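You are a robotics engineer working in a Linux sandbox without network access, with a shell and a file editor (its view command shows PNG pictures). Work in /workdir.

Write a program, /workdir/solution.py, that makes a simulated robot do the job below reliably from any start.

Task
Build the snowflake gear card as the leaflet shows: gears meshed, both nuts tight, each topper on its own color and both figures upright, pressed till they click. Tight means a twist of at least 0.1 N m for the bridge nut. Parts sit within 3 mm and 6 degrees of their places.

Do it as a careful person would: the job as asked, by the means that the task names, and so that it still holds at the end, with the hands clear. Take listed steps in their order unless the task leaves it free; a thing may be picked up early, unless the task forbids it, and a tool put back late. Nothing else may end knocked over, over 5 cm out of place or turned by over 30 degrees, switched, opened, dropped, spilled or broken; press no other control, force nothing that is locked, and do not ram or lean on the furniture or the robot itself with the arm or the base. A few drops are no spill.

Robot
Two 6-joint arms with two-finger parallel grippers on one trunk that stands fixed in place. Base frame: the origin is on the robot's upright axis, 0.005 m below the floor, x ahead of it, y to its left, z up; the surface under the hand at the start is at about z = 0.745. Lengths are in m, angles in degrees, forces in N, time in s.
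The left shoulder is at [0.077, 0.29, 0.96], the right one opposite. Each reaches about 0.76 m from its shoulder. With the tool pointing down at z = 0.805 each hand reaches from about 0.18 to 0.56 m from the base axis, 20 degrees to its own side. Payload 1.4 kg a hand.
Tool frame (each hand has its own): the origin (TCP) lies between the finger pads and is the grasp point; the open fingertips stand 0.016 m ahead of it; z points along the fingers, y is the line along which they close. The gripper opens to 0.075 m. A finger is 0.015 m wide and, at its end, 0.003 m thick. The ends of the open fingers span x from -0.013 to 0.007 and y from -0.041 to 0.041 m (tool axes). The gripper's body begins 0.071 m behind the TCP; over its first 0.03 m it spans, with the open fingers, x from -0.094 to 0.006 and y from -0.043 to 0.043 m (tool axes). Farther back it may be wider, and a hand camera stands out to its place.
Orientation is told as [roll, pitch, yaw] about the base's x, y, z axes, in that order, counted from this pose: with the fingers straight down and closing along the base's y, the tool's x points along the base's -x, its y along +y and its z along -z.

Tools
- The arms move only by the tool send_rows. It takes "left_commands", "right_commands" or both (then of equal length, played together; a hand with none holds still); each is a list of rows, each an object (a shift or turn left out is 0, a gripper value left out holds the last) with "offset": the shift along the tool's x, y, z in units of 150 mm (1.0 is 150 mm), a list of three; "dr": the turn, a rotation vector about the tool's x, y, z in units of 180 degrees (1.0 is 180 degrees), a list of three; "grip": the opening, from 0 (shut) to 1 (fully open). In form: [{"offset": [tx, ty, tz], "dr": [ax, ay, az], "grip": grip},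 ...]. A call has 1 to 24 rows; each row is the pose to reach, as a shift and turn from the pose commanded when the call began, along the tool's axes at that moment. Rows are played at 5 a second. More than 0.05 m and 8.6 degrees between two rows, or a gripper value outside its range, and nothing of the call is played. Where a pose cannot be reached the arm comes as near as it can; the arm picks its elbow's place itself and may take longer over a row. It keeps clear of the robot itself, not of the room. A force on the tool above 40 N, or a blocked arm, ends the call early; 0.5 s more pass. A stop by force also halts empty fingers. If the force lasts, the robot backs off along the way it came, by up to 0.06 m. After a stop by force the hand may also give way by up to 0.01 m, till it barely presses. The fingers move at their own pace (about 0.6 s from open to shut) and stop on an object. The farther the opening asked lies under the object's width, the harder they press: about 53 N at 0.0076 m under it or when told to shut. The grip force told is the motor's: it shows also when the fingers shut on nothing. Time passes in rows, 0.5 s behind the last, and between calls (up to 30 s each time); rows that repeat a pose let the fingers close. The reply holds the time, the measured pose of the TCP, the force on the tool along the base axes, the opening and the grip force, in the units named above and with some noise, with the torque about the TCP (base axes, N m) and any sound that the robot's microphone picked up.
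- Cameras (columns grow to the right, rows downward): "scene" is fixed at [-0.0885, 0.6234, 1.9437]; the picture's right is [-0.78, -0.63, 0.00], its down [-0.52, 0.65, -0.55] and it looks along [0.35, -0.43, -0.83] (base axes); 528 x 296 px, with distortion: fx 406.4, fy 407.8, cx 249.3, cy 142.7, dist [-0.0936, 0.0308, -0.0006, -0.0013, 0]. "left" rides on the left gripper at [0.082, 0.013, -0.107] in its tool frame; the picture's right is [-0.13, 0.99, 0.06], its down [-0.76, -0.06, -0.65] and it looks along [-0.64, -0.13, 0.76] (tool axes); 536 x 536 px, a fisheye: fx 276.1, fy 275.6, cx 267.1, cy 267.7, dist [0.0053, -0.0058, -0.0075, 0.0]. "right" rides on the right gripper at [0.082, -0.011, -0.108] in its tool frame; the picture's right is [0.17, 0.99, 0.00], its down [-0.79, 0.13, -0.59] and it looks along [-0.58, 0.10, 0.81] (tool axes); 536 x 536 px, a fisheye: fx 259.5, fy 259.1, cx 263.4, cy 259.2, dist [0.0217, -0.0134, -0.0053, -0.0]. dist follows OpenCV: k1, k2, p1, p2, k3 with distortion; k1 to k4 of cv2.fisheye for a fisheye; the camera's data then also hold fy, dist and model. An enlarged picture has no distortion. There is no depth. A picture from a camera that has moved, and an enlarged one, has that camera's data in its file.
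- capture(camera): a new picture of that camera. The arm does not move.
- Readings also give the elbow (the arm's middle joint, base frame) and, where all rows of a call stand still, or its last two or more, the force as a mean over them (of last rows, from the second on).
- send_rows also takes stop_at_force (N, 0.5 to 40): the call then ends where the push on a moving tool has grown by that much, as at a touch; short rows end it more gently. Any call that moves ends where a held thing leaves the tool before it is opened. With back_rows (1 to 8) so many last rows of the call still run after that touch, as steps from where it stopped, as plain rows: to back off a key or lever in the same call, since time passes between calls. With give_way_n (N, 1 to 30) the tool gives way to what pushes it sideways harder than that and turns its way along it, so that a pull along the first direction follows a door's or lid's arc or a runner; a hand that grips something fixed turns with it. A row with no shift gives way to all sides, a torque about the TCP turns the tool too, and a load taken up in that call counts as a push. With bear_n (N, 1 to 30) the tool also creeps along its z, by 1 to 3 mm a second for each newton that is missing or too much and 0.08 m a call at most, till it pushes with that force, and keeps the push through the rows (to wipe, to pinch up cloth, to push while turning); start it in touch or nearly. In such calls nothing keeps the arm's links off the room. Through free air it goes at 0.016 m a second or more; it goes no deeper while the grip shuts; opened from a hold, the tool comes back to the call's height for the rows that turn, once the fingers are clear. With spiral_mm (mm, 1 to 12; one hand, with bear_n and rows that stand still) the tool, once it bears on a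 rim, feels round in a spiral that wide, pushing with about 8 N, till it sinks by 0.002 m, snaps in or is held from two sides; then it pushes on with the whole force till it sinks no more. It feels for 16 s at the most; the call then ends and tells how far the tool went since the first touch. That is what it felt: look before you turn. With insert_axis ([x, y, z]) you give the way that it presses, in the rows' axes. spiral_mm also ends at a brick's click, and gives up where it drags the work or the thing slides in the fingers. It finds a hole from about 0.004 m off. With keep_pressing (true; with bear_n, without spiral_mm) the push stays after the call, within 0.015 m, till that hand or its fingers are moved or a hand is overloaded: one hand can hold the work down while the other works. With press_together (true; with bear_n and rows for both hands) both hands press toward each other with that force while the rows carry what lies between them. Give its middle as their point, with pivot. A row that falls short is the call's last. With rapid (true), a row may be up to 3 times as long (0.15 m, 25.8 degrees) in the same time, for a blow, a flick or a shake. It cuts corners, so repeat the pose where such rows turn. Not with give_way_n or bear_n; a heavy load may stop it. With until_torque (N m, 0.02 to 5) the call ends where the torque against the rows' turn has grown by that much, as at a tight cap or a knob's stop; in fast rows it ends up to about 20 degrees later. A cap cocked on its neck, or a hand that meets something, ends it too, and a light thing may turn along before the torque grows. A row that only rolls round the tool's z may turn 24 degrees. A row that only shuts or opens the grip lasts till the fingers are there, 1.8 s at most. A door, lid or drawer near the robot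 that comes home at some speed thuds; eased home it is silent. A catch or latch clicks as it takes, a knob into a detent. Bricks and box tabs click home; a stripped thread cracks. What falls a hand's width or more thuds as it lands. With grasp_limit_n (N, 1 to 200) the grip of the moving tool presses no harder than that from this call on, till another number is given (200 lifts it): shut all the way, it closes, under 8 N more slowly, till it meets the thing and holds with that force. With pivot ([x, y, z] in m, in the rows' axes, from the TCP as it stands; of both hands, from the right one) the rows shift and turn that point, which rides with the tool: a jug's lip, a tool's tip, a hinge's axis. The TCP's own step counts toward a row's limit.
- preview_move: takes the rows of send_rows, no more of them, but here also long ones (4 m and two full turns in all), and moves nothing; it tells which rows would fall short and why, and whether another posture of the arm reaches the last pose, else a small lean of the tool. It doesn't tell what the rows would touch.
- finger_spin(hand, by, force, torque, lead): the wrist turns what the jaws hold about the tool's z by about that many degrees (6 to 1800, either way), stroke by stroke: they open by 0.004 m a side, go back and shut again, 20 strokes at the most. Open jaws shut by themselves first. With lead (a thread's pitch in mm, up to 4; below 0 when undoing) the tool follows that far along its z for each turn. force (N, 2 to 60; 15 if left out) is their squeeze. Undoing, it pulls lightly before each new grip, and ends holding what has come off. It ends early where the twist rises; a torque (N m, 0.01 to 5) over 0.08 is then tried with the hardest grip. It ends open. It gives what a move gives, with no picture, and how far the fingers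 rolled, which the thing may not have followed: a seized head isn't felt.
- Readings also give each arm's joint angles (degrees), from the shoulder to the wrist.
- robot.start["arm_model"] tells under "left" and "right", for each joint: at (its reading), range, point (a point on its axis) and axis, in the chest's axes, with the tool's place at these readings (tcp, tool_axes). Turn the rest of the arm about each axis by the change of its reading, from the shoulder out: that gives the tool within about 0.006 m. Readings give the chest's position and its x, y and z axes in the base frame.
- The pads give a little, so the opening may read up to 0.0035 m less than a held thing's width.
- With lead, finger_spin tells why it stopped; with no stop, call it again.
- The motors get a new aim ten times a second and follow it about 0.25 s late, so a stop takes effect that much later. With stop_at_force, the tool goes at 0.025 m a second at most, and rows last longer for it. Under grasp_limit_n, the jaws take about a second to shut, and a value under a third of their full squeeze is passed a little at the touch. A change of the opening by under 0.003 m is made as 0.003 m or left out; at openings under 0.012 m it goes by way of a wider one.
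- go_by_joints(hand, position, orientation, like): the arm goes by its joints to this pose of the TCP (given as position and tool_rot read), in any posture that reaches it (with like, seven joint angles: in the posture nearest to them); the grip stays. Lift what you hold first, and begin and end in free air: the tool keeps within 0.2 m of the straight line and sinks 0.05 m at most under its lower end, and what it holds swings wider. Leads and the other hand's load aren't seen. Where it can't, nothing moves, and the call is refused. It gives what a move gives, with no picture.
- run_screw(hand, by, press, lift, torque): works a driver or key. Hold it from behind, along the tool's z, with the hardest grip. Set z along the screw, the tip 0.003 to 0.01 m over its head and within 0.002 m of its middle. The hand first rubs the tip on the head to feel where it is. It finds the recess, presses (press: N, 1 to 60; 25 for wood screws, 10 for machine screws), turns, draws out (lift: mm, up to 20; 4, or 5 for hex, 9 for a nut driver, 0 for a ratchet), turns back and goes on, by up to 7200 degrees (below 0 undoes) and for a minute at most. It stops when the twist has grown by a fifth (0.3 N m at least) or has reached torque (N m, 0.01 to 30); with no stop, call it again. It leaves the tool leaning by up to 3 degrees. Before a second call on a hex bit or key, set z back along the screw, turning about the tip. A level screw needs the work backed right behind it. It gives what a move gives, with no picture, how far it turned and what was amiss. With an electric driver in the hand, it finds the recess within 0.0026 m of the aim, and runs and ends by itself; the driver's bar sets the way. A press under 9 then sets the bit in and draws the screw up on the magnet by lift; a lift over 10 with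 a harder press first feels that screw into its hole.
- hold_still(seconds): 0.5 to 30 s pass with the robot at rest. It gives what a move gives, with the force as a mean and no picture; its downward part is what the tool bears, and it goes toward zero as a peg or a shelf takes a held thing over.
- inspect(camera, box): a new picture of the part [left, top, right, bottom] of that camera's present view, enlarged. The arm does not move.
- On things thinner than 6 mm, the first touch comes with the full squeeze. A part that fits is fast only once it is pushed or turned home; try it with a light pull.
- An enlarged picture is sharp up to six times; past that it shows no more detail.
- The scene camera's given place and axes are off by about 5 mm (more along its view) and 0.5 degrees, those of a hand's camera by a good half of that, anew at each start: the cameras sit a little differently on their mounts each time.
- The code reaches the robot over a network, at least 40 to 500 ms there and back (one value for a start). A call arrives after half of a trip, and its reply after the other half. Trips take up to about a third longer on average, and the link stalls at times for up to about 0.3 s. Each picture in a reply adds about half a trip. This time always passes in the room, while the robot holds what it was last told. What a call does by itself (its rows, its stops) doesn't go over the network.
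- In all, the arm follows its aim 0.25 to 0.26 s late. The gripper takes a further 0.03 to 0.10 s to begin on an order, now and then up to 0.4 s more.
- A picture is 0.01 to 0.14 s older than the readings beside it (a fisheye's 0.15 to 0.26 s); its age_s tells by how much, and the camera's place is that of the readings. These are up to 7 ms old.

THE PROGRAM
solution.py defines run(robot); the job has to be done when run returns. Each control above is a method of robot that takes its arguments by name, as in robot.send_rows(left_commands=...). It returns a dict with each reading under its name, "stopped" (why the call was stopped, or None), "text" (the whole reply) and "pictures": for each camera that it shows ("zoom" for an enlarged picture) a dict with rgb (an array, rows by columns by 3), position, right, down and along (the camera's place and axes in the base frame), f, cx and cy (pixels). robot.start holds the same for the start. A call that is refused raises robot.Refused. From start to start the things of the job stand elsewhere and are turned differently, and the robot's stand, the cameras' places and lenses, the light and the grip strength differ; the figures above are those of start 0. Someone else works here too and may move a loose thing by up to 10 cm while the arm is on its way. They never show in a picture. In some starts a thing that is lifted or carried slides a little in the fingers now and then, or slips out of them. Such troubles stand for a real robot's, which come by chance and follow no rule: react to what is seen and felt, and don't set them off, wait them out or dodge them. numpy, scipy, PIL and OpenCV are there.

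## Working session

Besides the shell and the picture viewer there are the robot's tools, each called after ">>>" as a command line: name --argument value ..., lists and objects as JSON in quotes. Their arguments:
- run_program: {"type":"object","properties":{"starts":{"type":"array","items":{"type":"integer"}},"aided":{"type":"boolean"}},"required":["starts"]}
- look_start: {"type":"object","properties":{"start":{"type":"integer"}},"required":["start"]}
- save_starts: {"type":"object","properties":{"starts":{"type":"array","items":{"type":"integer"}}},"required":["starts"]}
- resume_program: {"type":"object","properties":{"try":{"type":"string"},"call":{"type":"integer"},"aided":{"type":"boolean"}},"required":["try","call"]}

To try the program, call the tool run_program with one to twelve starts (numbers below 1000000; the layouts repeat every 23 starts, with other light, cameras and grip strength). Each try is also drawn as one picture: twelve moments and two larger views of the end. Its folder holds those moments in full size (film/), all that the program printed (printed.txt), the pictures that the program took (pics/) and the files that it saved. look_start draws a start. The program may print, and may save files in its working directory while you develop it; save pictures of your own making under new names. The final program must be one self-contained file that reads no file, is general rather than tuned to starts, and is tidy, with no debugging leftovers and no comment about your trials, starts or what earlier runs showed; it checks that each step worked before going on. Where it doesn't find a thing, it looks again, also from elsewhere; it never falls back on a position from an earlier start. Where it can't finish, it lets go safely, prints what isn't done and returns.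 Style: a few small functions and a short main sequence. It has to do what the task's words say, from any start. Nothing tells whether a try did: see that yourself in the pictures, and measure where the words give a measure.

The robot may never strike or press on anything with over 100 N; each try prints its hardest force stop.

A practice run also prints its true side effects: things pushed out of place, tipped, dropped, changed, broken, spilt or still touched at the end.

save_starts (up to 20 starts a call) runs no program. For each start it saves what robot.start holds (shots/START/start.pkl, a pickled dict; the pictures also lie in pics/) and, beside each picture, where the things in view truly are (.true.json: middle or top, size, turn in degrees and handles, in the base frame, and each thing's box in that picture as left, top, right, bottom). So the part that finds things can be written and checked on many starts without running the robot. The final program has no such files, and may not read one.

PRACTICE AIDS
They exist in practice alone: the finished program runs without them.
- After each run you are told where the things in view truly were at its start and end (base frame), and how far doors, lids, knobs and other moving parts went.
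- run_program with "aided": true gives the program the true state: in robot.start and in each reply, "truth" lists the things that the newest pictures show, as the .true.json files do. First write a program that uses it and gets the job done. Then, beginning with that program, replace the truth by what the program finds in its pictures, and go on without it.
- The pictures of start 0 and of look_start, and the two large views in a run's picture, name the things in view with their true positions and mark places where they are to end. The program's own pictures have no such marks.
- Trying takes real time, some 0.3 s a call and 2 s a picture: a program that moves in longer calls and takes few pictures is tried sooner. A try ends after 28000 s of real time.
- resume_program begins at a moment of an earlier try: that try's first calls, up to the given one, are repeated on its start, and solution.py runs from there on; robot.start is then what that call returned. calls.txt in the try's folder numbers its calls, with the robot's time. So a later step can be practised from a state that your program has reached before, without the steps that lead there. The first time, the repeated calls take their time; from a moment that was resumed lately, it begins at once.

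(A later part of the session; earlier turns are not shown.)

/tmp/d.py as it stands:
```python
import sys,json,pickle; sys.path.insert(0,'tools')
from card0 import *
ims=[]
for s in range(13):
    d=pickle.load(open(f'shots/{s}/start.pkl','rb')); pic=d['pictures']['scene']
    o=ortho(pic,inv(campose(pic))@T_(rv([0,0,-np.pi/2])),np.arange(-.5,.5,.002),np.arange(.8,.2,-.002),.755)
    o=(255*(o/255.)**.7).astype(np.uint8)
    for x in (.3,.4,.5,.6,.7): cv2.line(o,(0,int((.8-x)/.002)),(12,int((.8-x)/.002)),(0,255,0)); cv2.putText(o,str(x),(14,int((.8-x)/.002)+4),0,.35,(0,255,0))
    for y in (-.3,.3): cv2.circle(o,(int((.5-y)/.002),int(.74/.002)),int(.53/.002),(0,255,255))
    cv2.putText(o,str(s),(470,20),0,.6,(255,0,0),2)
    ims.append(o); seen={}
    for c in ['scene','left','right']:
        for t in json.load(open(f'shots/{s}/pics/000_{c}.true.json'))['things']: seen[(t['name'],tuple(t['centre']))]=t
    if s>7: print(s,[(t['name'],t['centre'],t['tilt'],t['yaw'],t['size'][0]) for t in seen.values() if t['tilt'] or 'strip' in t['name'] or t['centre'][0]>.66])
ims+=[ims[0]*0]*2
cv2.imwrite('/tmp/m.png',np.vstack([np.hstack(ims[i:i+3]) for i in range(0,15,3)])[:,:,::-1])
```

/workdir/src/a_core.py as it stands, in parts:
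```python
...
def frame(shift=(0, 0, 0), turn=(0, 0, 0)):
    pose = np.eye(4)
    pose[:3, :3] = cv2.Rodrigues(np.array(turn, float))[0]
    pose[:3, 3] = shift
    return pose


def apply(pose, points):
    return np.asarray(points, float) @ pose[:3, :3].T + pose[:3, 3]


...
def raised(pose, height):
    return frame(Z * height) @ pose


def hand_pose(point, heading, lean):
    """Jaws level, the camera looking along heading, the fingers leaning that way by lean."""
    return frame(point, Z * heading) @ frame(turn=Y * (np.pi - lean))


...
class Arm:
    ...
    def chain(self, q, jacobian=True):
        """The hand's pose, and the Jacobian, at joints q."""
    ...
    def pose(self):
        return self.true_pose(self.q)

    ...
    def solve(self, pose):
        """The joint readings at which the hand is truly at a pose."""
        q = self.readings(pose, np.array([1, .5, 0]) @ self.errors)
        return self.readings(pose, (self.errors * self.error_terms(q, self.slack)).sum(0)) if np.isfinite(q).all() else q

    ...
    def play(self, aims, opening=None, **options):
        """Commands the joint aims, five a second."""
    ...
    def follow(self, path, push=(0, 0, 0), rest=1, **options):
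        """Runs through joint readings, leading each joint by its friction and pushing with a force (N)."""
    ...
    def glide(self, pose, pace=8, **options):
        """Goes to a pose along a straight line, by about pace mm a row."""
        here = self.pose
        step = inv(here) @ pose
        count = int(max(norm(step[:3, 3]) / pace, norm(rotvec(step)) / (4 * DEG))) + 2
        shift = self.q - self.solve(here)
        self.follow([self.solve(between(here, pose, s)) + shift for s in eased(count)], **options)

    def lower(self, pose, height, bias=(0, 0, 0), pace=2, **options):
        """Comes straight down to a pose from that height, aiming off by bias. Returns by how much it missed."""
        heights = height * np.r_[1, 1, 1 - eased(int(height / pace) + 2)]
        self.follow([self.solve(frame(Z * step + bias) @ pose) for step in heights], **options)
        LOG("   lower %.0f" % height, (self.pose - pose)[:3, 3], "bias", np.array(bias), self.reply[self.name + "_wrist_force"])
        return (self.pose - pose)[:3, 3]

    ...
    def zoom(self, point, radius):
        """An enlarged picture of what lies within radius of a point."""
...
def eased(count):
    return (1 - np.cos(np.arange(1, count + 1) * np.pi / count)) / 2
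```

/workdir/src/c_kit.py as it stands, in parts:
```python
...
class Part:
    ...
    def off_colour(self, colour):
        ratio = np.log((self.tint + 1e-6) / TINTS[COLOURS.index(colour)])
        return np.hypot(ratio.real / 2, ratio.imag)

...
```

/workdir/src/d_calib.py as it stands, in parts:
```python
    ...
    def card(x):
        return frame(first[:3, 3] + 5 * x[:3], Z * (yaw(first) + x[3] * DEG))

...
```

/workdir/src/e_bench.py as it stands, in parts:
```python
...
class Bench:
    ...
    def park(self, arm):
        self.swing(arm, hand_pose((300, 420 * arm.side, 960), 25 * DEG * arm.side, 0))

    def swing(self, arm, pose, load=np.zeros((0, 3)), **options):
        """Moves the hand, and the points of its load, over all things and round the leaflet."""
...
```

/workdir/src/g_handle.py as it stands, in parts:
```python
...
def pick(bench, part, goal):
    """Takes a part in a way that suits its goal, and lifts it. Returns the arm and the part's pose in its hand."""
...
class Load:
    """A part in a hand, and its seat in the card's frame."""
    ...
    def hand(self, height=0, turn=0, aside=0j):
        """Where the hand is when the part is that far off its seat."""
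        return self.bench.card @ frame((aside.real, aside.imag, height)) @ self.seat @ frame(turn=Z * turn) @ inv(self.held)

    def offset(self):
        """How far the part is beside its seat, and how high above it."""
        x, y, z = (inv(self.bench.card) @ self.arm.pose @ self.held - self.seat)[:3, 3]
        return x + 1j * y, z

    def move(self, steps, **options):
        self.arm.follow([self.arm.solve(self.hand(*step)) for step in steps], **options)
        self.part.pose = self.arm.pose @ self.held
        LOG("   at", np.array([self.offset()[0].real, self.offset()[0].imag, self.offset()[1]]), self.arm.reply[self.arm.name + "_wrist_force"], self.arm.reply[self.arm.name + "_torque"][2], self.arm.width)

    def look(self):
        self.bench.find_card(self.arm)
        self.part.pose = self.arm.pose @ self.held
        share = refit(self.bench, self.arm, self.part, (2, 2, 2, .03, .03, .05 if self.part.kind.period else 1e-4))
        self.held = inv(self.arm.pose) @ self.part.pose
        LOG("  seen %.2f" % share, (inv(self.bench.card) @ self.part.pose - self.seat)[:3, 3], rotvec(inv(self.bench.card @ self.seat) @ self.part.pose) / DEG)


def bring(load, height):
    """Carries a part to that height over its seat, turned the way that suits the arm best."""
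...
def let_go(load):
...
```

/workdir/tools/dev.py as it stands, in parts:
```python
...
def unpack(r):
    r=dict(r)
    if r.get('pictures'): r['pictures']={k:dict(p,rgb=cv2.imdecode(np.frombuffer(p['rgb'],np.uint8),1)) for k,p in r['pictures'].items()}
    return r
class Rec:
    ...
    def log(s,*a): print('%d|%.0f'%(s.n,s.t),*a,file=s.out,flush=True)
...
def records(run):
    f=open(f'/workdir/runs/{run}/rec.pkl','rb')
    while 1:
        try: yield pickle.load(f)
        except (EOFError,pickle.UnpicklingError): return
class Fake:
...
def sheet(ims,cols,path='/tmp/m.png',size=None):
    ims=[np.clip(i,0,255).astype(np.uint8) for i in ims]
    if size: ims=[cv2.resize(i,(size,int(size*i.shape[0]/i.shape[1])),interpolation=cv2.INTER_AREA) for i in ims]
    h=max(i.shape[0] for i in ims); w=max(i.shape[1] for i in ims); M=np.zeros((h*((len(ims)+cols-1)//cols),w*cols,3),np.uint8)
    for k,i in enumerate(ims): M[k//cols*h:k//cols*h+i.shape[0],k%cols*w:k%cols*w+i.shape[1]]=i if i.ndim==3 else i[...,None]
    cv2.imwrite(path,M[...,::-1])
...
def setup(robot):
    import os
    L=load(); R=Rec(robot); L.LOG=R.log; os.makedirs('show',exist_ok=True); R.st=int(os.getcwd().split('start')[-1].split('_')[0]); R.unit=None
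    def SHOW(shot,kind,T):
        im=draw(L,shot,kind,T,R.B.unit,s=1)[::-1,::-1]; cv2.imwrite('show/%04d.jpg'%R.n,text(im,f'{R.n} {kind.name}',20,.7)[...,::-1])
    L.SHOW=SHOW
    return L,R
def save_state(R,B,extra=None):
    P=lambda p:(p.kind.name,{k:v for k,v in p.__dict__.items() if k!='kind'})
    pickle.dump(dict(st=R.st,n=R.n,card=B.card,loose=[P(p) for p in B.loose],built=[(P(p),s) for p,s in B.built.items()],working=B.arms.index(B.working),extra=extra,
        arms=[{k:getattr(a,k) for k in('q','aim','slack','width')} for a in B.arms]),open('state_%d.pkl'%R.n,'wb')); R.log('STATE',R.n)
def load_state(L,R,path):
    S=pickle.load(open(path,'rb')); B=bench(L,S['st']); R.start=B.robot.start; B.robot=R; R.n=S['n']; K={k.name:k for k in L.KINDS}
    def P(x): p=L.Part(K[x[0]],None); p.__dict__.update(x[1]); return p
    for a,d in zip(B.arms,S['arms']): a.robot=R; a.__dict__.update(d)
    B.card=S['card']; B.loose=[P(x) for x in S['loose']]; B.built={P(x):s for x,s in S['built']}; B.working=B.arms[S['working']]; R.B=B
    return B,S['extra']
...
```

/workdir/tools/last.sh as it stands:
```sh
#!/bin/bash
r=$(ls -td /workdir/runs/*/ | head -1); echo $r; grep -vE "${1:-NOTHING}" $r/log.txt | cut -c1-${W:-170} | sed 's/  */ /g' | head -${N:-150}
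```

```bash
cd /workdir && W=400 tools/last.sh 'refit|lower|  card'
```

```text
/workdir/runs/026_start12/
255|467 seen 0.81 [-1.03 -1.97 31.4 ] [-0.19 -0.12 0.09]
258|470 seen 0.82 [-0.7 -1.48 16.12] [0.03 0.13 0.09]
259|474 at [ 0.08 -0.77 12.1 ] [0.1, 0.3, 5.6] -0.03 22.0
260|479 at [-0.57 1.01 12.54] [-4.8, -1.7, 2.6] 0.05 22.0
261|481 at [ 1.04 -0.91 14.08] [1.7, 0.5, -2.3] 0.02 22.0
263|481 seen 0.84 [ 2.13 -1.32 13.05] [ 0.49 0.11 -0.29]
264|485 at [ 1.76 1.4 11.33] [0.8, -0.6, 6.1] 0.03 22.0
265|490 at [ 1.15 2.17 11.91] [4.3, -0.3, 2.0] 0.03 22.0
266|492 at [-0.76 -1.94 13.52] [-1.2, 0.1, -2.8] 0.0 22.0
268|492 seen 0.81 [-0.92 -2.54 13.41] [-0.04 0.42 0.07]
269|496 at [-2.45 -0.02 11.22] [1.9, 0.4, 5.7] -0.06 22.0
270|501 at [-3.43 0.2 12.13] [4.6, 1.6, 1.4] -0.01 22.0
271|503 at [ 0.37 -4.17 12.93] [5.0, 1.7, -2.9] -0.02 22.0
273|503 seen 0.78 [ 0.05 -4.11 12.73] [ 0.43 -0.02 0.19]
274|507 at [ 0.87 -2.61 11.19] [-1.8, -0.3, 3.9] 0.03 22.0
275|512 at [-0.05 1.09 7.99] [0.7, 0.9, 0.5] -0.03 22.0
276|515 at [0.08 0.35 6.26] [4.1, 1.3, -0.1] 0.1 22.0
279|516 seen 0.73 [-0.28 0.37 7.18] [ -0.27 -0.09 -29.47]
280|519 5.525972540788243 right 180.0 lean 5.000000000000001
285|532 STROKE 0 [-0.02 -0.04 7.36] stud [ 444.47 -219.44] -94.8
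285|532 STATE 285
286|534 at [ 0.63 -2.43 5.99] [4.6, 1.6, -1.1] -0.06 34.0
289|545 at [-0.22 -2.49 5.15] [5.2, 0.7, -0.4] 0.03 22.2
292|556 at [ 3.44 -0.27 5.7 ] [3.3, 0.5, -1.2] -0.02 34.2
294|556 STROKE 1 [-0.04 0.01 6.7 ] stud [ 442.21 -219.83] -95.4
294|556 STATE 294
295|558 at [0.23 1.66 5.68] [4.4, 0.4, -1.0] -0.01 34.2
298|569 at [-1.2 -2.74 4.78] [3.9, 1.1, -0.5] 0.06 22.2
301|579 at [1.46 0.69 5.78] [5.1, 1.2, -1.5] -0.04 34.2
303|579 STROKE 2 [-0.04 0.01 6.29] stud [ 439.69 -220.19] -96.0
303|579 STATE 303
304|582 at [0.13 1.14 6.15] [5.6, 0.5, -1.5] 0.02 34.2
307|593 at [-0.79 -3.41 5.55] [4.6, -0.1, -0.9] 0.07 22.2
310|603 at [ 2.99 -0.69 5.5 ] [4.7, 0.5, -2.3] -0.03 34.2
312|603 STROKE 3 [-0.06 0. 5.79] stud [ 436.66 -220.42] -96.9
312|603 STATE 312
313|605 at [0.23 0.73 5.63] [6.3, 1.7, -1.1] -0.01 34.2
316|616 at [-0.75 -3.22 4.62] [4.5, 0.8, -0.1] 0.06 22.2
319|627 at [2.89 0.06 4.99] [4.5, 0.1, -1.4] -0.06 33.300000000000004
321|627 STROKE 4 [-0.06 -0.01 5.22] stud [ 433.57 -220.2 ] -97.8
321|627 STATE 321
322|629 at [1.22 0.67 4.45] [7.4, 0.2, -2.6] 0.06 33.300000000000004
325|640 at [-0.82 -3.61 3.7 ] [4.4, 1.9, -0.5] 0.04 22.4
328|650 at [ 2.62 -0.81 4.95] [2.9, -0.3, -0.9] -0.06 33.4
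330|650 STROKE 5 [-0.04 -0.01 4.81] stud [ 430.15 -221.18] -98.8
330|650 STATE 330
331|653 at [ 0.44 -0.38 4.01] [4.6, 0.7, -1.8] 0.01 33.4
334|664 at [-0.6 -3.87 3.09] [4.2, 0.1, -0.1] 0.05 22.4
337|674 at [1.56 0.82 4.52] [3.9, 1.3, -1.7] -0.03 33.4
339|674 STROKE 6 [-0.04 -0.01 4.21] stud [ 426.37 -221.95] -100.1
339|674 STATE 339
340|676 at [0.91 0.99 4.44] [6.5, 0.8, -1.1] 0.06 33.4
343|687 at [-0.78 -3.54 3.47] [4.0, 1.0, 0.0] 0.05 22.4
346|698 at [2.12 0.99 3.78] [3.1, 0.5, -0.9] -0.05 33.4
348|698 STROKE 7 [-0.06 0.04 3.67] stud [ 422.7 -223.04] -101.2
348|698 STATE 348
349|700 at [ 0.21 -0.06 3.64] [7.8, 1.0, -1.5] 0.07 33.4
352|711 at [-0.47 -2.9 2.83] [3.8, 0.6, 0.4] 0.06 22.4
355|721 at [ 2.65 -0.08 3.25] [3.8, 1.4, -1.8] -0.03 33.4
357|721 STROKE 8 [-0.04 -0.02 3.27] stud [ 419.94 -224.09] -102.2
357|721 STATE 357
358|724 at [1.28 0.32 2.84] [5.2, 0.3, -1.0] -0.01 33.4
361|734 at [-0.49 -3.86 2.29] [4.5, 0.8, -0.7] 0.06 22.4
364|745 at [2.87 0.25 2.75] [3.7, -1.3, -1.4] -0.03 33.4
366|745 STROKE 9 [-0.01 -0.04 2.81] stud [ 416.34 -224.82] -103.5
366|745 STATE 366
367|747 at [0.51 0.76 2.86] [3.7, 1.0, -1.8] 0.02 33.4
370|758 at [-0.44 -3.77 2.12] [4.6, 0.6, -0.3] 0.04 22.4
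373|769 at [ 2.56 -0.09 2.28] [2.7, 0.8, -2.2] -0.01 33.4
375|769 STROKE 10 [-0.04 -0.03 2.25] stud [ 412.76 -225.24] -104.7
375|769 STATE 375
376|771 at [0.07 1.47 1.97] [5.0, 1.0, -1.9] 0.03 33.4
379|782 at [-0.61 -3.8 1.22] [1.8, 0.4, -0.7] 0.04 22.4
382|792 at [ 3.77 -0.53 2.03] [0.2, -0.3, 0.4] -0.04 33.4
384|792 STROKE 11 [-0.01 -0.05 1.87] stud [ 409.73 -226.12] -105.7
384|792 STATE 384
385|795 at [-0.59 1. 1.59] [5.5, 1.3, -2.6] 0.02 33.4
388|806 at [-0.05 -3.04 0.9 ] [3.4, 0.4, -0.1] 0.07 22.2
391|816 at [2.72 0.54 1.53] [4.1, -0.1, -1.2] -0.01 33.300000000000004
393|816 STROKE 12 [-0.01 -0.05 1.45] stud [ 407.23 -227.19] -106.2
393|816 STATE 393
394|818 at [0.94 0.2 1.32] [4.7, 0.7, -0.7] 0.02 33.300000000000004
397|829 at [-1.45 -2.86 0.48] [4.7, 1.3, 0.3] 0.03 22.2
400|840 at [ 2.53 -0.68 0.76] [4.2, 0.5, -1.0] -0.05 34.2
402|840 STROKE 13 [-0.02 -0.06 0.87] stud [ 405.26 -227.88] -107.0
402|840 STATE 402
403|842 at [1.05 1. 0.51] [4.3, -0.1, -0.8] 0.02 34.2
406|853 at [-2.08 -5.65 -0.33] [2.5, 0.6, 0.0] 0.15 22.0
409|864 at [ 3.48 -0.1 0.17] [2.5, 0.1, -0.5] -0.03 34.0
410|864 Traceback (most recent call last):
 File "solution.py", line 14, in run
 ~~~~~~~~~~~^^^
 File "/tmp/lib_5093.py", line 848, in find_card
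 raise Trouble("the card is not to be seen")
lib.Trouble: the card is not to be seen
```

```bash
cd /workdir && rm -rf runs/026_start12/pics && cat > solution.py <<'E'
import sys; sys.path.insert(0,'/workdir/tools')
from dev import *
def run(robot):
    L,R=setup(robot); D=L.DEG; inv=np.linalg.inv; Z=L.Z; frame=L.frame
    B,x=load_state(L,R,'/workdir/runs/026_start12/state_402.pkl'); u=B.unit; held=x['held']; a=B.working; b=B.arms[0]
    try:
        seat=frame(np.array([*L.STUDS[1],12.4])*u); p=[p for p in B.built if p.kind is L.NUT][0]
        l=L.Load(B,a,p,held,seat); z=x['z']
        P=L.hand_pose(L.apply(B.card,np.array([-90,-30,0])*u),-30*D,15*D)@frame((-6,0,-15))
        B.swing(b,L.raised(P,45),opening=0); b.lower(P,45,pace=5); b.follow([b.solve(P)]*6,push=-12*Z); R.log('hold',(b.pose-P)[:3,3],b.reply['left_wrist_force'])
        a.play([a.aim],0); l.move([(z,-s*90*D) for s in L.eased(20)])
        save_state(R,B,x)
        for ang in range(93,215,3):
            a.follow([a.solve(l.hand(z-.3,-ang*D))]); t=[t for t in a.reply.get('truth',[]) if 'nut' in t['name'] and t['centre'][0]>.3]
            J=a.chain(a.q)[1]; w=np.linalg.solve(J.T,L.STIFFNESS*(a.q-a.aim))
            R.log(ang,'hand %.1f'%(L.yaw(inv(B.card)@a.pose@held)/D),a.reply['right_torque'][2],'%.3f'%(w[5]/1e3),'%.3f'%(10*(a.q-a.aim)[5]),a.width,t and t[0]['yaw'],a.reply['left_wrist_force'])
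    except Exception: R.log(traceback.format_exc())
E
```

```text
(no output)
```

>>> resume_program --try "026_start12" --call 402 --aided true

```text
start 12: the program ran to its end; ended at 906 s after 43 calls; force stops 0; side effects: gear back is still touched; gear nut0 is still touched; picture: runs/027_start12/film.png
truly, at the start (base frame, m): red gear middle [0.304, 0.059, 0.765], turned -157.0 degrees; green gear middle [0.326, 0.273, 0.764], turned -24.0 degrees; yellow gear middle [0.236, 0.202, 0.763], turned -141.0 degrees; blue gear middle [0.534, 0.209, 0.765], turned 113.0 degrees; pink gear middle [0.509, 0.147, 0.765], turned -130.0 degrees; teal gear middle [0.356, 0.194, 0.765], turned -130.0 degrees; steel spacer middle [0.399, 0.247, 0.759], turned 81.0 degrees; steel spacer middle [0.325, -0.073, 0.759], turned 178.0 degrees; white bridge strip middle [0.258, -0.144, 0.763], turned -90.0 degrees; red snowflake topper middle [0.327, -0.252, 0.764], turned -32.0 degrees; green snowflake topper middle [0.532, -0.262, 0.759], turned 132.0 degrees; yellow snowflake topper middle [0.522, -0.317, 0.759], turned -114.0 degrees; blue snowflake topper middle [0.525, -0.057, 0.759], turned -155.0 degrees; pink snowflake topper middle [0.198, -0.363, 0.753], turned -104.0 degrees; teal snowflake topper middle [0.544, -0.098, 0.759], turned -72.0 degrees; bridge nut middle [0.272, -0.389, 0.759], turned 85.0 degrees
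truly, at the end (base frame, m): red gear middle [0.471, -0.028, 0.771], turned 153.0 degrees; green gear middle [0.446, -0.054, 0.771], turned -129.0 degrees; yellow gear middle [0.451, -0.091, 0.771], turned 175.0 degrees; blue gear middle [0.424, -0.12, 0.771], turned 52.0 degrees; pink gear middle [0.428, -0.16, 0.771], turned -164.0 degrees; teal gear middle [0.402, -0.186, 0.771], turned 179.0 degrees; steel spacer middle [0.476, 0.011, 0.765], turned 44.0 degrees; steel spacer middle [0.397, -0.227, 0.765], turned 115.0 degrees; white bridge strip middle [0.437, -0.108, 0.773], turned -108.0 degrees; red snowflake topper middle [0.328, -0.252, 0.764], turned -32.0 degrees; green snowflake topper middle [0.532, -0.262, 0.759], turned 132.0 degrees; yellow snowflake topper middle [0.522, -0.318, 0.759], turned -114.0 degrees; blue snowflake topper middle [0.525, -0.057, 0.759], turned -155.0 degrees; pink snowflake topper middle [0.198, -0.363, 0.753], turned -104.0 degrees; teal snowflake topper middle [0.545, -0.098, 0.759], turned -72.0 degrees; bridge nut middle [0.397, -0.227, 0.781], turned 128.0 degrees
```

```bash
cd /workdir && W=400 tools/last.sh 'refit|  card'
```

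```text
/workdir/runs/027_start12/
405|852 lower 45 [ 0.11 -1.11 0.84] bias [0 0 0] [-0.2, 0.1, 2.0]
406|854 hold [-1.1 0.95 -1.14] [2.3, -1.6, 10.2]
408|860 at [-0.37 -1.02 0.28] [2.1, 1.4, 0.8] 0.01 22.0
408|860 STATE 408
409|862 93 hand -92.6 0.05 0.122 0.083 22.0 -144.0 [2.5, -1.6, 10.7]
410|863 96 hand -95.5 0.04 0.132 0.101 22.0 -146.0 [2.3, -1.8, 11.0]
411|864 99 hand -98.5 0.05 0.144 0.105 22.0 -149.0 [1.8, -1.6, 9.7]
412|865 102 hand -101.6 0.06 0.159 0.103 22.0 -152.0 [2.4, -1.5, 11.4]
413|866 105 hand -104.6 0.06 0.163 0.109 22.0 -155.0 [2.3, -1.6, 9.9]
414|868 108 hand -107.7 0.03 0.115 0.081 22.0 -158.0 [2.3, -2.5, 10.9]
415|869 111 hand -110.6 0.03 0.172 0.089 22.0 -161.0 [2.6, -2.1, 9.9]
416|870 114 hand -113.3 0.06 0.215 0.130 22.0 -164.0 [2.2, -1.9, 10.8]
417|871 117 hand -116.4 0.03 0.235 0.129 22.0 -167.0 [2.9, -1.8, 10.9]
418|873 120 hand -119.5 0.05 0.167 0.094 22.0 -170.0 [1.6, -1.4, 10.7]
419|874 123 hand -122.5 0.06 0.211 0.107 22.0 -173.0 [2.3, -1.9, 10.5]
420|875 126 hand -125.6 0.04 0.189 0.084 22.0 -176.0 [3.1, -1.7, 10.7]
421|876 129 hand -128.4 0.02 0.245 0.134 22.0 -178.0 [2.0, -2.6, 10.9]
422|878 132 hand -131.6 0.05 0.208 0.096 22.0 178.0 [2.1, -2.0, 11.3]
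423|879 135 hand -134.5 0.07 0.224 0.108 22.0 176.0 [2.6, -1.9, 10.2]
424|880 138 hand -137.4 0.07 0.240 0.119 22.0 173.0 [1.7, -0.6, 10.2]
425|881 141 hand -140.4 0.08 0.242 0.120 22.0 170.0 [2.4, -1.6, 10.6]
426|882 144 hand -143.2 0.04 0.270 0.150 22.0 167.0 [3.0, -2.2, 10.3]
427|884 147 hand -146.2 0.06 0.310 0.162 22.0 164.0 [2.3, -1.8, 10.0]
428|885 150 hand -149.0 0.08 0.312 0.185 22.0 162.0 [1.6, -2.2, 9.6]
429|886 153 hand -151.8 0.14 0.361 0.221 22.0 159.0 [2.7, -1.4, 9.5]
430|887 156 hand -154.7 0.18 0.386 0.243 22.0 156.0 [2.5, -1.2, 10.5]
431|889 159 hand -157.6 0.22 0.372 0.250 22.0 154.0 [2.2, -1.4, 10.3]
432|890 162 hand -160.4 0.22 0.427 0.291 21.9 152.0 [2.9, -2.5, 10.1]
433|891 165 hand -163.2 0.24 0.464 0.335 21.9 149.0 [3.4, -0.8, 10.9]
434|892 168 hand -165.8 0.3 0.586 0.409 21.9 147.0 [1.9, -2.2, 9.3]
435|894 171 hand -168.8 0.3 0.500 0.397 21.9 145.0 [2.4, -3.1, 10.6]
436|895 174 hand -171.5 0.34 0.579 0.472 21.9 142.0 [2.4, -1.8, 10.5]
437|896 177 hand -174.5 0.38 0.585 0.471 21.9 140.0 [1.5, -0.9, 10.1]
438|898 180 hand -177.2 0.39 0.660 0.528 21.9 138.0 [2.5, -1.5, 10.1]
439|899 183 hand 179.7 0.46 0.642 0.518 22.0 135.0 [2.1, -1.5, 11.2]
440|900 186 hand 177.3 0.48 0.743 0.638 22.0 133.0 [1.5, -1.2, 9.9]
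441|901 189 hand 174.3 0.52 0.766 0.628 22.0 131.0 [2.0, -2.9, 9.8]
442|902 192 hand 171.6 0.51 0.775 0.670 22.0 129.0 [3.2, -1.0, 11.4]
443|904 195 hand 169.4 0.5 0.968 0.832 22.0 128.0 [2.2, -1.6, 10.3]
444|905 TEXT right hand out of reach, approached as far as the arm can: row 1 (row 1: joint 6 at its end (1 is at the shoulder); short by 0.004 m and 3.0 degrees)
445|906 Traceback (most recent call last):
 File "solution.py", line 14, in run
 a.follow([a.solve(l.hand(z-.3,-ang*D))]); t=[t for t in a.reply.get('truth',[]) if 'nut' in t['name'] and t['centre'][0]>.3]
 ~~~~~~~~^^^^^^^^^^^^^^^^^^^^^^^^^^^^^^^^
 File "/tmp/lib_5260.py", line 207, in follow
 self.play(aims + aims[-1:] * rest, **options)
 ~~~~~~~~~^^^^^^^^^^^^^^^^^^^^^^^^^^^^^^^^^^^^
 File "/tmp/lib_5260.py", line 197, in play
 raise Trouble(reply["stopped"] or "out of reach")
lib.Trouble: out of reach
```

```bash
cd /workdir && cat > solution.py <<'E'
import sys; sys.path.insert(0,'/workdir/tools')
from dev import *
def run(robot):
    L,R=setup(robot); D=L.DEG; inv=np.linalg.inv; Z=L.Z; frame=L.frame
    B,x=load_state(L,R,'/workdir/runs/027_start12/state_408.pkl'); u=B.unit; held=x['held']; a=B.working; b=B.arms[0]
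    try:
        seat=frame(np.array([*L.STUDS[1],12.4])*u); p=[p for p in B.built if p.kind is L.NUT][0]
        l=L.Load(B,a,p,held,seat); z=.5
        def tell(n):
            t=[t for t in a.reply.get('truth',[]) if 'nut' in t['name'] and t['centre'][0]>.3]
            R.log(n,'hand %.1f'%(L.yaw(inv(B.card)@a.pose@held)/D),l.offset(),a.reply['right_torque'][2],a.width,t and t[0]['yaw'],a.reply['left_wrist_force'])
        def back(frm):
            a.play([a.aim],34); l.move([(z,(1-s)*frm) for s in L.eased(20)]); a.play([a.aim],0); tell('shut')
        back(-90*D)
        try: l.move([(z,-s*7.5*D) for s in range(1,24)],until_torque=.12)
        except L.Trouble as e: R.log('STOP',e)
        tell('after'); back(L.yaw(inv(B.card)@a.pose@held)); save_state(R,B,x)
        for ang in [3,6,9,12]+list(range(20,120,8)):
            a.follow([a.solve(l.hand(z-.3,-ang*D))]); tell(ang)
    except Exception: R.log(traceback.format_exc())
E
```

```text
(no output)
```

>>> resume_program --try "027_start12" --call 408 --aided true

```text
start 12: the program ran to its end; ended at 903 s after 25 calls; force stops 0; side effects: gear nut0 is still touched; picture: runs/028_start12/film.png
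truly, at the start (base frame, m): red gear middle [0.304, 0.059, 0.765], turned -157.0 degrees; green gear middle [0.326, 0.273, 0.764], turned -24.0 degrees; yellow gear middle [0.236, 0.202, 0.763], turned -141.0 degrees; blue gear middle [0.534, 0.209, 0.765], turned 113.0 degrees; pink gear middle [0.509, 0.147, 0.765], turned -130.0 degrees; teal gear middle [0.356, 0.194, 0.765], turned -130.0 degrees; steel spacer middle [0.399, 0.247, 0.759], turned 81.0 degrees; steel spacer middle [0.325, -0.073, 0.759], turned 178.0 degrees; white bridge strip middle [0.258, -0.144, 0.763], turned -90.0 degrees; red snowflake topper middle [0.327, -0.252, 0.764], turned -32.0 degrees; green snowflake topper middle [0.532, -0.262, 0.759], turned 132.0 degrees; yellow snowflake topper middle [0.522, -0.317, 0.759], turned -114.0 degrees; blue snowflake topper middle [0.525, -0.057, 0.759], turned -155.0 degrees; pink snowflake topper middle [0.198, -0.363, 0.753], turned -104.0 degrees; teal snowflake topper middle [0.544, -0.098, 0.759], turned -72.0 degrees; bridge nut middle [0.272, -0.389, 0.759], turned 85.0 degrees
truly, at the end (base frame, m): red gear middle [0.597, -0.185, 0.771], turned 95.0 degrees; green gear middle [0.562, -0.176, 0.771], turned 173.0 degrees; blue gear middle [0.494, -0.191, 0.771], turned -7.0 degrees; teal gear middle [0.426, -0.206, 0.771], turned 120.0 degrees; steel spacer middle [0.633, -0.169, 0.765], turned -16.0 degrees; white bridge strip middle [0.51, -0.196, 0.773], turned -168.0 degrees; red snowflake topper middle [0.328, -0.252, 0.764], turned -32.0 degrees; green snowflake topper middle [0.532, -0.262, 0.759], turned 132.0 degrees; yellow snowflake topper middle [0.522, -0.317, 0.759], turned -114.0 degrees; blue snowflake topper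 middle [0.626, -0.223, 0.756], turned -116.0 degrees; teal snowflake topper middle [0.601, -0.228, 0.756], turned -11.0 degrees; bridge nut middle [0.388, -0.222, 0.781], turned 67.0 degrees; bridge nut middle [0.198, -0.421, 0.756], turned 60.0 degrees; gingerbread figure middle [0.361, -0.422, 0.758], turned 124.0 degrees; cocoa mug figure middle [0.413, 0.188, 0.758], turned 171.0 degrees; brown project board middle [0.391, -0.088, 0.755], turned -94.0 degrees
```

```bash
cd /workdir && W=300 tools/last.sh 'refit|  card' | sed 's/np.[a-z0-9]*//g; s/\(\.[0-9][0-9]\)[0-9]*/\1/g'; python3 - <<'E'
import sys; sys.path.insert(0,'/workdir/tools')
from dev import *
for name,kw,r,t in records('028_start12'):
    if r.get('stopped'): print(r['text'])
E
```

```text
/workdir/runs/028_start12/
410|867 at [ 3.29 -0.33 0.16] [4.0, 1.2, -2.1] -0.05 34.0
411|868 shut hand -0.3 ((3.07+0.05j), (0.19)) -0.05 22.0 -140.0 [2.2, -0.7, 10.2]
412|872 TEXT stopped in row 10 (right hand): the torque grew by the amount asked; the commanded pose is now the measured one
413|874 STOP stopped in row 10 (right hand): the torque grew by the amount asked; the commanded pose is now the measured one
413|874 after hand -65.0 ((1.32-3.63j), (-0.14)) -0.02 22.0 156.0 [-0.1, -0.1, 0.2]
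415|880 at [ 2.3 -0.31 0.96] [4.0, 2.2, -1.0] -0.03 34.0
416|881 shut hand -0.3 ((2.25-0.51j), (0.95)) -0.05 22.2 156.0 [0.0, -0.2, 0.9]
416|881 STATE 416
417|882 3 hand -2.0 ((1.72-0.81j), (0.54)) 0.2 22.2 155.0 [1.0, -1.2, 1.1]
418|884 6 hand -4.8 ((1.14-0.87j), (0.59)) 0.14 22.0 155.0 [0.8, -0.3, 1.5]
419|885 9 hand -7.8 ((0.65-1.38j), (0.65)) 0.19 22.0 154.0 [0.2, -0.7, 0.0]
420|886 12 hand -10.4 ((0.88-1.42j), (0.57)) 0.25 22.0 151.0 [1.5, 0.2, 1.2]
421|888 20 hand -17.9 ((0.82-1.39j), (0.55)) 0.29 21.9 145.0 [1.1, -0.9, 0.4]
422|889 28 hand -25.6 ((1.20-2.21j), (0.60)) 0.4 21.9 139.0 [0.9, 0.1, 0.3]
423|890 36 hand -32.8 ((1.35-3.03j), (0.67)) 0.46 22.0 133.0 [1.6, -0.2, 1.0]
424|891 44 hand -42.7 ((0.87-3.29j), (0.69)) 0.23 22.0 123.0 [0.2, -0.8, 0.4]
425|892 52 hand -50.8 ((-0.98-1.26j), (0.32)) 0.15 22.0 115.0 [-0.2, 0.1, -0.4]
426|894 60 hand -57.5 ((-1.02-1.56j), (0.22)) 0.34 22.0 109.0 [-0.5, -1.0, 0.4]
427|895 68 hand -65.0 ((-1.73-4.89j), (0.57)) 0.46 22.0 103.0 [0.6, 0.5, 0.2]
428|896 76 hand -72.9 ((-1.04-10.15j), (1.20)) 0.41 22.0 96.0 [0.8, -0.7, 0.2]
429|898 84 hand -80.8 ((-0.81-10.76j), (0.72)) 0.42 22.2 92.0 [0.4, -0.8, 0.7]
430|899 92 hand -89.3 ((-1.23-11.43j), (1.13)) 0.35 22.4 86.0 [0.5, -0.3, -0.3]
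431|900 100 hand -97.5 ((0.24-13.38j), (0.77)) 0.34 22.4 80.0 [-0.1, -0.2, 0.1]
432|902 108 hand -106.1 ((0.86-14.61j), (0.30)) 0.14 22.4 74.0 [-0.3, 0.3, -0.1]
433|903 116 hand -114.2 ((1.13-14.47j), (0.38)) 0.23 22.4 67.0 [1.4, 0.3, -0.8]
time_s: 872.5
left_position: [0.4199, 0.0293, 0.7736]
left_tool_rot: [1.5, -10.9, -30.6]
left_wrist_force: [1.9, 0.2, 0.8]
left_torque: [0.01, -0.02, -0.03]
left_gripper_width: 0.0
left_grip_force: 34.2
left_joint angles: [37.3, 50.1, 0.0, 79.9, 39.3, 92.8, 6.6]
left_elbow: [0.2371, 0.165, 1.1291]
right_position: [0.4007, -0.2251, 0.7978]
right_tool_rot: [-2.0, -6.0, 19.9]
right_wrist_force: [0.9, 0.5, 0.7]
right_torque: [-0.26, -0.07, -0.09]
right_gripper_width: 0.022
right_grip_force: 50.7
right_joint angles: [13.8, 31.7, 0.0, 106.7, 35.4, 91.3, -6.1]
right_elbow: [0.2139, -0.2621, 1.1848]
right joints allow a turn about the tool's z of: [130.0, -110.0]
chest position: [0.0, -0.0001, 0.96]
chest axes: [[1.0, 0.0, 0.0001], [0.0, 1.0, -0.0001], [-0.0001, 0.0001, 1.0]]
stopped in row 10 (right hand): the torque grew by the amount asked; the commanded pose is now the measured one
```

```bash
cd /workdir && rm -rf runs/02[78]_start12/pics; cat > solution.py <<'E'
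import sys; sys.path.insert(0,'/workdir/tools')
from dev import *
def run(robot):
    L,R=setup(robot); D=L.DEG; inv=np.linalg.inv; Z=L.Z; frame=L.frame
    B,_=load_state(L,R,'/workdir/runs/019_start12/state_221.pkl'); u=B.unit
    try:
      top=lambda c:min([p for p in B.loose if p.kind is L.TOPPER],key=lambda p:p.off_colour(c))
      one=lambda k:[p for p in B.loose if p.kind is k][0]
      for p,at in((top('green'),(*L.PINS[1],15.2)),(one(L.MAN),(*L.PEGS[0],0)),(one(L.MUG),None)):
        seat=frame(np.array(at)*u) if at else inv(B.card)@p.pose
        a,held=L.pick(B,p,B.card@seat); b=B.arms[a is B.arms[0]]
        pt=np.array([380,40*a.side,930.]); B.swing(a,L.hand_pose(pt,-75*D*a.side,85*D))
        pt=(a.pose@held)[:3,3]; n=-(a.pose@held)[:3,2]; R.log('normal',n)
        T=L.hand_pose((0,0,0),np.arctan2(-n[1],-n[0]),40*D); T[:3,3]=pt+n*190-(T@b.mount)[:3,3]
        B.swing(b,T,opening=75); R.tag=(p.kind.name,a.pose@held); s=b.zoom(pt,32); L.SHOW(s,p.kind,inv(s.pose)@a.pose@held); R.tag=None; B.park(b)
        if at is None: break
        l=L.Load(B,a,p,held,seat); L.bring(l,10)
        save_state(R,B,dict(held=l.held,seat=l.seat,i=B.loose.index(p)))
        bias=0j
        for k in range(5):
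            l.move([(10-10*s,0,bias) for s in np.r_[0,0,L.eased(8)]]); l.look(); o=l.offset()[0]; bias-=.6*o
            if abs(o)<.5: break
        z=l.offset()[1]
        for F in(5,10,15,20,25,30):
            a.follow([a.solve(l.hand(z))],push=-F*Z,rest=2); R.log('F',F,a.reply[a.name+'_wrist_force']); l.look()
        l.move([(l.offset()[1],)]*3); L.let_go(l)
    except Exception: R.log(traceback.format_exc())
E
```

```text
(no output)
```

>>> resume_program --try "019_start12" --call 221 --aided true

```text
start 12: the program ran to its end; ended at 502 s after 54 calls; force stops 0; side effects: none; picture: runs/029_start12/film.png
truly, at the start (base frame, m): red gear middle [0.304, 0.059, 0.765], turned -157.0 degrees; green gear middle [0.326, 0.273, 0.764], turned -24.0 degrees; yellow gear middle [0.236, 0.202, 0.763], turned -141.0 degrees; blue gear middle [0.534, 0.209, 0.765], turned 113.0 degrees; pink gear middle [0.509, 0.147, 0.765], turned -130.0 degrees; teal gear middle [0.356, 0.194, 0.765], turned -130.0 degrees; steel spacer middle [0.399, 0.247, 0.759], turned 81.0 degrees; steel spacer middle [0.325, -0.073, 0.759], turned 178.0 degrees; white bridge strip middle [0.258, -0.144, 0.763], turned -90.0 degrees; red snowflake topper middle [0.327, -0.252, 0.764], turned -32.0 degrees; green snowflake topper middle [0.532, -0.262, 0.759], turned 132.0 degrees; yellow snowflake topper middle [0.522, -0.317, 0.759], turned -114.0 degrees; blue snowflake topper middle [0.525, -0.057, 0.759], turned -155.0 degrees; pink snowflake topper middle [0.198, -0.363, 0.753], turned -104.0 degrees; teal snowflake topper middle [0.544, -0.098, 0.759], turned -72.0 degrees; bridge nut middle [0.272, -0.389, 0.759], turned 85.0 degrees
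truly, at the end (base frame, m): red gear middle [0.466, -0.006, 0.771], turned 167.0 degrees; green gear middle [0.448, -0.038, 0.771], turned -115.0 degrees; yellow gear middle [0.461, -0.073, 0.771], turned -171.0 degrees; blue gear middle [0.443, -0.107, 0.771], turned 66.0 degrees; pink gear middle [0.456, -0.145, 0.771], turned -150.0 degrees; teal gear middle [0.438, -0.176, 0.771], turned -167.0 degrees; steel spacer middle [0.461, 0.034, 0.765], turned 58.0 degrees; white bridge strip middle [0.452, -0.093, 0.773], turned -94.0 degrees; red snowflake topper middle [0.327, -0.252, 0.764], turned -32.0 degrees; green snowflake topper middle [0.448, -0.038, 0.784], turned 56.0 degrees; yellow snowflake topper middle [0.522, -0.318, 0.759], turned -114.0 degrees; blue snowflake topper middle [0.525, -0.057, 0.759], turned -155.0 degrees; pink snowflake topper middle [0.198, -0.363, 0.753], turned -104.0 degrees; teal snowflake topper middle [0.544, -0.098, 0.759], turned -72.0 degrees; bridge nut middle [0.272, -0.389, 0.759], turned 85.0 degrees; bridge nut middle [0.198, -0.421, 0.756], turned 61.0 degrees
```

```bash
cd /workdir && W=300 tools/last.sh 'refit|  card'; python3 - <<'E'
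import sys; sys.path.insert(0,'/workdir/tools')
from dev import *
sheet([unpack(r)['pictures']['zoom']['rgb'][::-1,::-1] for name,kw,r,t in records('029_start12') if t is not None],3)
E
```

```text
/workdir/runs/029_start12/
223|409 refind [(0.3, 1), (0.3, 1), (0.3, 1)]
223|409 PICK topper 0.7 right lean 10
227|417 lower 16 [-0. -0.14 0.96] bias [0 0 0] [-0.4, -0.8, 1.0]
228|418 gripped 24.9 of 26.7 [ 0.02 -0.25 -0.25]
230|420 held vs plan [-0.2 0.56 -1.03] [-0.23 1.56 0.09]
232|428 normal [ 0.23 0.94 -0.26]
241|452 seen 0.87 [ 0.1 -0.89 24.47] [ 0.32 0.37 -0.14]
244|455 seen 0.87 [ 0.58 -1.27 9.68] [-0.13 -0.03 0.01]
244|455 STATE 244
245|460 at [-0.16 0.4 1.49] [1.5, 1.2, 3.1] -0.04 24.9
247|460 seen 0.89 [0.21 0.24 1.47] [0.08 0. 0.08]
248|462 F 5 [1.8, 1.3, 5.8]
250|462 seen 0.88 [0.13 0.1 1.32] [ 0.1 0.01 -0.04]
251|464 TEXT heard: snap
251|464 F 10 [-3.7, -2.3, 9.7]
253|464 seen 0.88 [0.01 0.21 0.32] [ 0.01 -0.03 0.04]
254|467 F 15 [3.1, 2.7, 12.5]
256|467 seen 0.87 [-0.11 0.2 0.28] [ 0.11 0.05 -0.11]
257|470 F 20 [0.2, 0.4, 15.6]
259|470 seen 0.87 [-0.14 0.18 0.3 ] [ 0.07 0.04 -0.05]
260|472 F 25 [1.2, 1.8, 21.3]
262|472 seen 0.87 [-0.07 0.19 0.27] [ 0.02 0.05 -0.01]
263|474 F 30 [1.3, 1.3, 25.7]
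265|474 seen 0.90 [-0.03 0.16 0.28] [-0.05 0.03 -0.02]
266|478 at [-2.57 3.36 6.86] [3.2, 0.7, 2.4] 0.04 24.9
269|479 seen 0.84 [ 0.06 -0.12 0.64] [-0.46 -0.04 -0.02]
273|492 refind [(0.23, 0), (0.23, 0), (0.23, 0)]
273|492 PICK gingerbread man inf left lean -30
275|502 Traceback (most recent call last):
 File "solution.py", line 11, in run
 a,held=L.pick(B,p,B.card@seat); b=B.arms[a is B.arms[0]]
 ~~~~~~^^^^^^^^^^^^^^^^^
 File "/tmp/lib_5476.py", line 1009, in pick
 bench.travel(arm, raised(pose, above + 12), opening=opening + 20)
 ~~~~~~~~~~~~^^^^^^^^^^^^^^^^^^^^^^^^^^^^^^^^^^^^^^^^^^^^^^^^^^^^^
 File "/tmp/lib_5476.py", line 821, in travel
 self.swing(arm, pose, **options)
 ~~~~~~~~~~^^^^^^^^^^^^^^^^^^^^^^
 File "/tmp/lib_5476.py", line 812, in swing
 arm.swing(pose, dodge if self.card is not None else np.array, **options)
 ~~~~~~~~~^^^^^^^^^^^^^^^^^^^^^^^^^^^^^^^^^^^^^^^^^^^^^^^^^^^^^^^^^^^^^^^
 File "/tmp/lib_5476.py", line 213, in swing
 raise Trouble("out of reach")
lib.Trouble: out of reach
```

View /tmp/m.png

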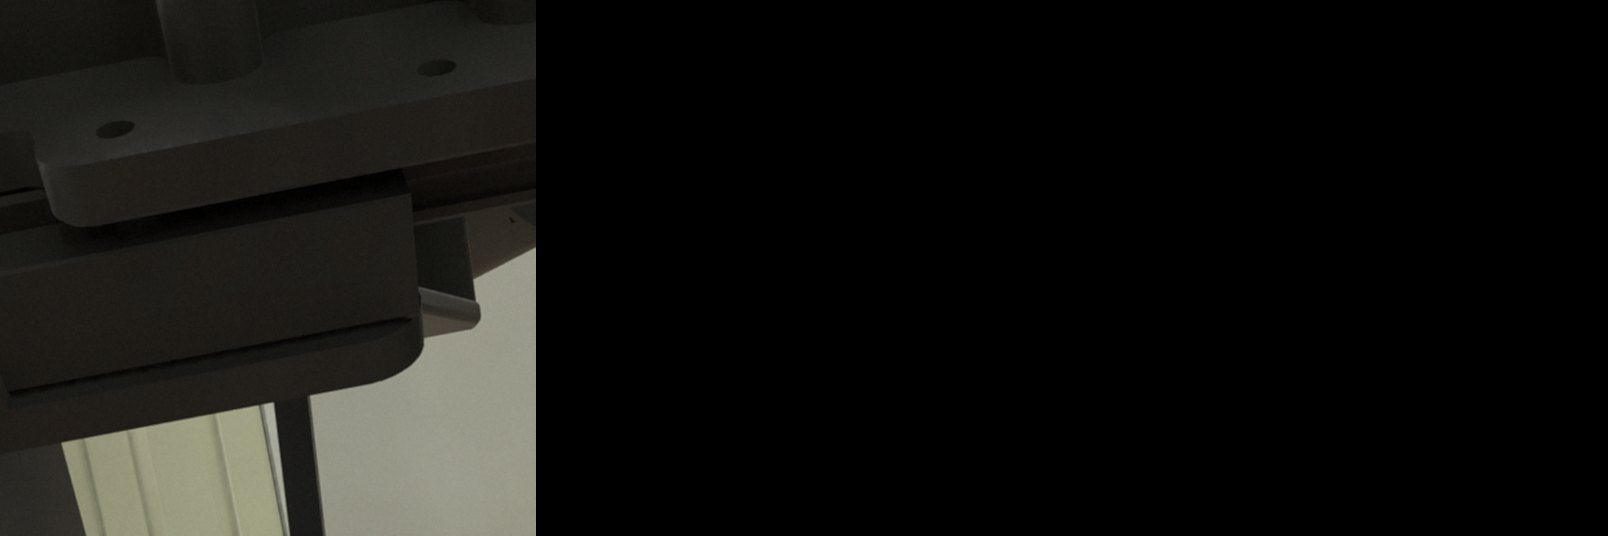

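```bash
cd /workdir && rm -rf runs/029_start12/pics; cat > solution.py <<'E'
import sys; sys.path.insert(0,'/workdir/tools')
from dev import *
def run(robot):
    L,R=setup(robot); D=L.DEG; inv=np.linalg.inv; Z=L.Z; frame=L.frame
    B,_=load_state(L,R,'/workdir/runs/019_start12/state_221.pkl'); u=B.unit
    try:
      top=lambda c:min([p for p in B.loose if p.kind is L.TOPPER],key=lambda p:p.off_colour(c))
      one=lambda k:[p for p in B.loose if p.kind is k][0]
      for p in(top('green'),one(L.MAN),one(L.MUG)):
        home=p.pose
        a,held=L.pick(B,p,home); b=B.arms[a is B.arms[0]]
        pt=np.array([400,40*a.side,930.]); B.swing(a,L.hand_pose(pt,-70*D*a.side,85*D))
        pt=(a.pose@held)[:3,3]; n=-(a.pose@held)[:3,2]; R.log('normal',n)
        T=L.hand_pose((0,0,0),np.arctan2(-n[1],-n[0])-20*D*a.side,85*D); T[:3,3]=pt+n*200-(T@b.mount)[:3,3]
        B.swing(b,T,opening=75); R.tag=(p.kind.name,a.pose@held); s=b.zoom(pt,32); L.SHOW(s,p.kind,inv(s.pose)@a.pose@held); R.tag=None; B.park(b)
        B.swing(a,L.raised(home,30)@inv(held)); a.lower(home@inv(held),30); a.play([a.aim],a.width+9); a.glide(L.raised(a.pose,40))
    except Exception: R.log(traceback.format_exc())
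E
```

```text
(no output)
```

>>> resume_program --try "019_start12" --call 221 --aided true

```text
start 12: the program ran to its end; ended at 580 s after 64 calls; force stops 0; side effects: none; picture: runs/030_start12/film.png
truly, at the start (base frame, m): red gear middle [0.304, 0.059, 0.765], turned -157.0 degrees; green gear middle [0.326, 0.273, 0.764], turned -24.0 degrees; yellow gear middle [0.236, 0.202, 0.763], turned -141.0 degrees; blue gear middle [0.534, 0.209, 0.765], turned 113.0 degrees; pink gear middle [0.509, 0.147, 0.765], turned -130.0 degrees; teal gear middle [0.356, 0.194, 0.765], turned -130.0 degrees; steel spacer middle [0.399, 0.247, 0.759], turned 81.0 degrees; steel spacer middle [0.325, -0.073, 0.759], turned 178.0 degrees; white bridge strip middle [0.258, -0.144, 0.763], turned -90.0 degrees; red snowflake topper middle [0.327, -0.252, 0.764], turned -32.0 degrees; green snowflake topper middle [0.532, -0.262, 0.759], turned 132.0 degrees; yellow snowflake topper middle [0.522, -0.317, 0.759], turned -114.0 degrees; blue snowflake topper middle [0.525, -0.057, 0.759], turned -155.0 degrees; pink snowflake topper middle [0.198, -0.363, 0.753], turned -104.0 degrees; teal snowflake topper middle [0.544, -0.098, 0.759], turned -72.0 degrees; bridge nut middle [0.272, -0.389, 0.759], turned 85.0 degrees
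truly, at the end (base frame, m): red gear middle [0.466, -0.006, 0.771], turned 167.0 degrees; green gear middle [0.448, -0.038, 0.771], turned -115.0 degrees; yellow gear middle [0.462, -0.073, 0.771], turned -171.0 degrees; blue gear middle [0.443, -0.107, 0.771], turned 66.0 degrees; pink gear middle [0.456, -0.145, 0.771], turned -150.0 degrees; teal gear middle [0.438, -0.176, 0.771], turned -167.0 degrees; steel spacer middle [0.462, 0.034, 0.765], turned 58.0 degrees; white bridge strip middle [0.452, -0.093, 0.773], turned -94.0 degrees; red snowflake topper middle [0.327, -0.252, 0.764], turned -32.0 degrees; green snowflake topper middle [0.532, -0.262, 0.759], turned 132.0 degrees; yellow snowflake topper middle [0.522, -0.318, 0.759], turned -114.0 degrees; blue snowflake topper middle [0.525, -0.057, 0.759], turned -155.0 degrees; pink snowflake topper middle [0.198, -0.363, 0.753], turned -104.0 degrees; teal snowflake topper middle [0.544, -0.098, 0.759], turned -72.0 degrees; bridge nut middle [0.272, -0.389, 0.759], turned 85.0 degrees; bridge nut middle [0.199, -0.421, 0.756], turned 61.0 degrees
```

```bash
cd /workdir && W=300 tools/last.sh 'refit|  card'; python3 - <<'E'
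import sys; sys.path.insert(0,'/workdir/tools')
from dev import *
sheet([unpack(r)['pictures']['zoom']['rgb'][::-1,::-1]**.6*10 for name,kw,r,t in records('030_start12') if t is not None],3)
E
```

```text
/workdir/runs/030_start12/
223|409 refind [(0.33, 1), (0.31, 1), (0.31, 1)]
223|409 PICK topper 1.9 right lean 10
227|416 lower 16 [-0.06 -0.3 0.74] bias [0 0 0] [0.4, -0.3, 1.4]
228|418 gripped 24.9 of 26.7 [ 0.23 -0.81 0.19]
230|420 held vs plan [-0.7 0.55 0.1 ] [-0.1 1.29 0.41]
232|427 normal [ 0.32 0.91 -0.26]
240|458 lower 30 [ 0.56 -0.13 2.29] bias [0 0 0] [-1.0, -0.5, 3.4]
244|465 refind [(0.23, 1), (0.23, 1), (0.23, 1)]
244|465 PICK gingerbread man 0.8 right lean 10
248|473 lower 15 [-1.01 0.1 -1.33] bias [0 0 0] [0.0, 0.4, 1.4]
249|474 gripped 28.1 of 29.9 [-1.09 0.11 -1.24]
251|476 held vs plan [-1.34 0.03 -0.61] [-0.07 -0.08 0.15]
253|484 normal [ 0.34 0.91 -0.26]
261|514 lower 30 [-1.08 0.65 2.51] bias [0 0 0] [-1.8, 0.4, 6.7]
266|527 refind [(0.28, 0), (0.28, 0), (0.28, 0)]
266|527 PICK mug 0.3 left lean 10
270|534 lower 15 [ 0.18 -0.19 0.47] bias [0 0 0] [0.1, 1.2, 1.4]
271|536 gripped 35.5 of 37.3 [ 0.26 -0.29 -0.04]
273|538 held vs plan [ 0.24 -0.15 -0. ] [ 0.13 0.17 -0.05]
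275|546 normal [ 0.34 -0.91 -0.26]
283|576 lower 30 [ 0.06 -0.07 1.44] bias [0 0 0] [-1.0, -0.5, 2.6]
```

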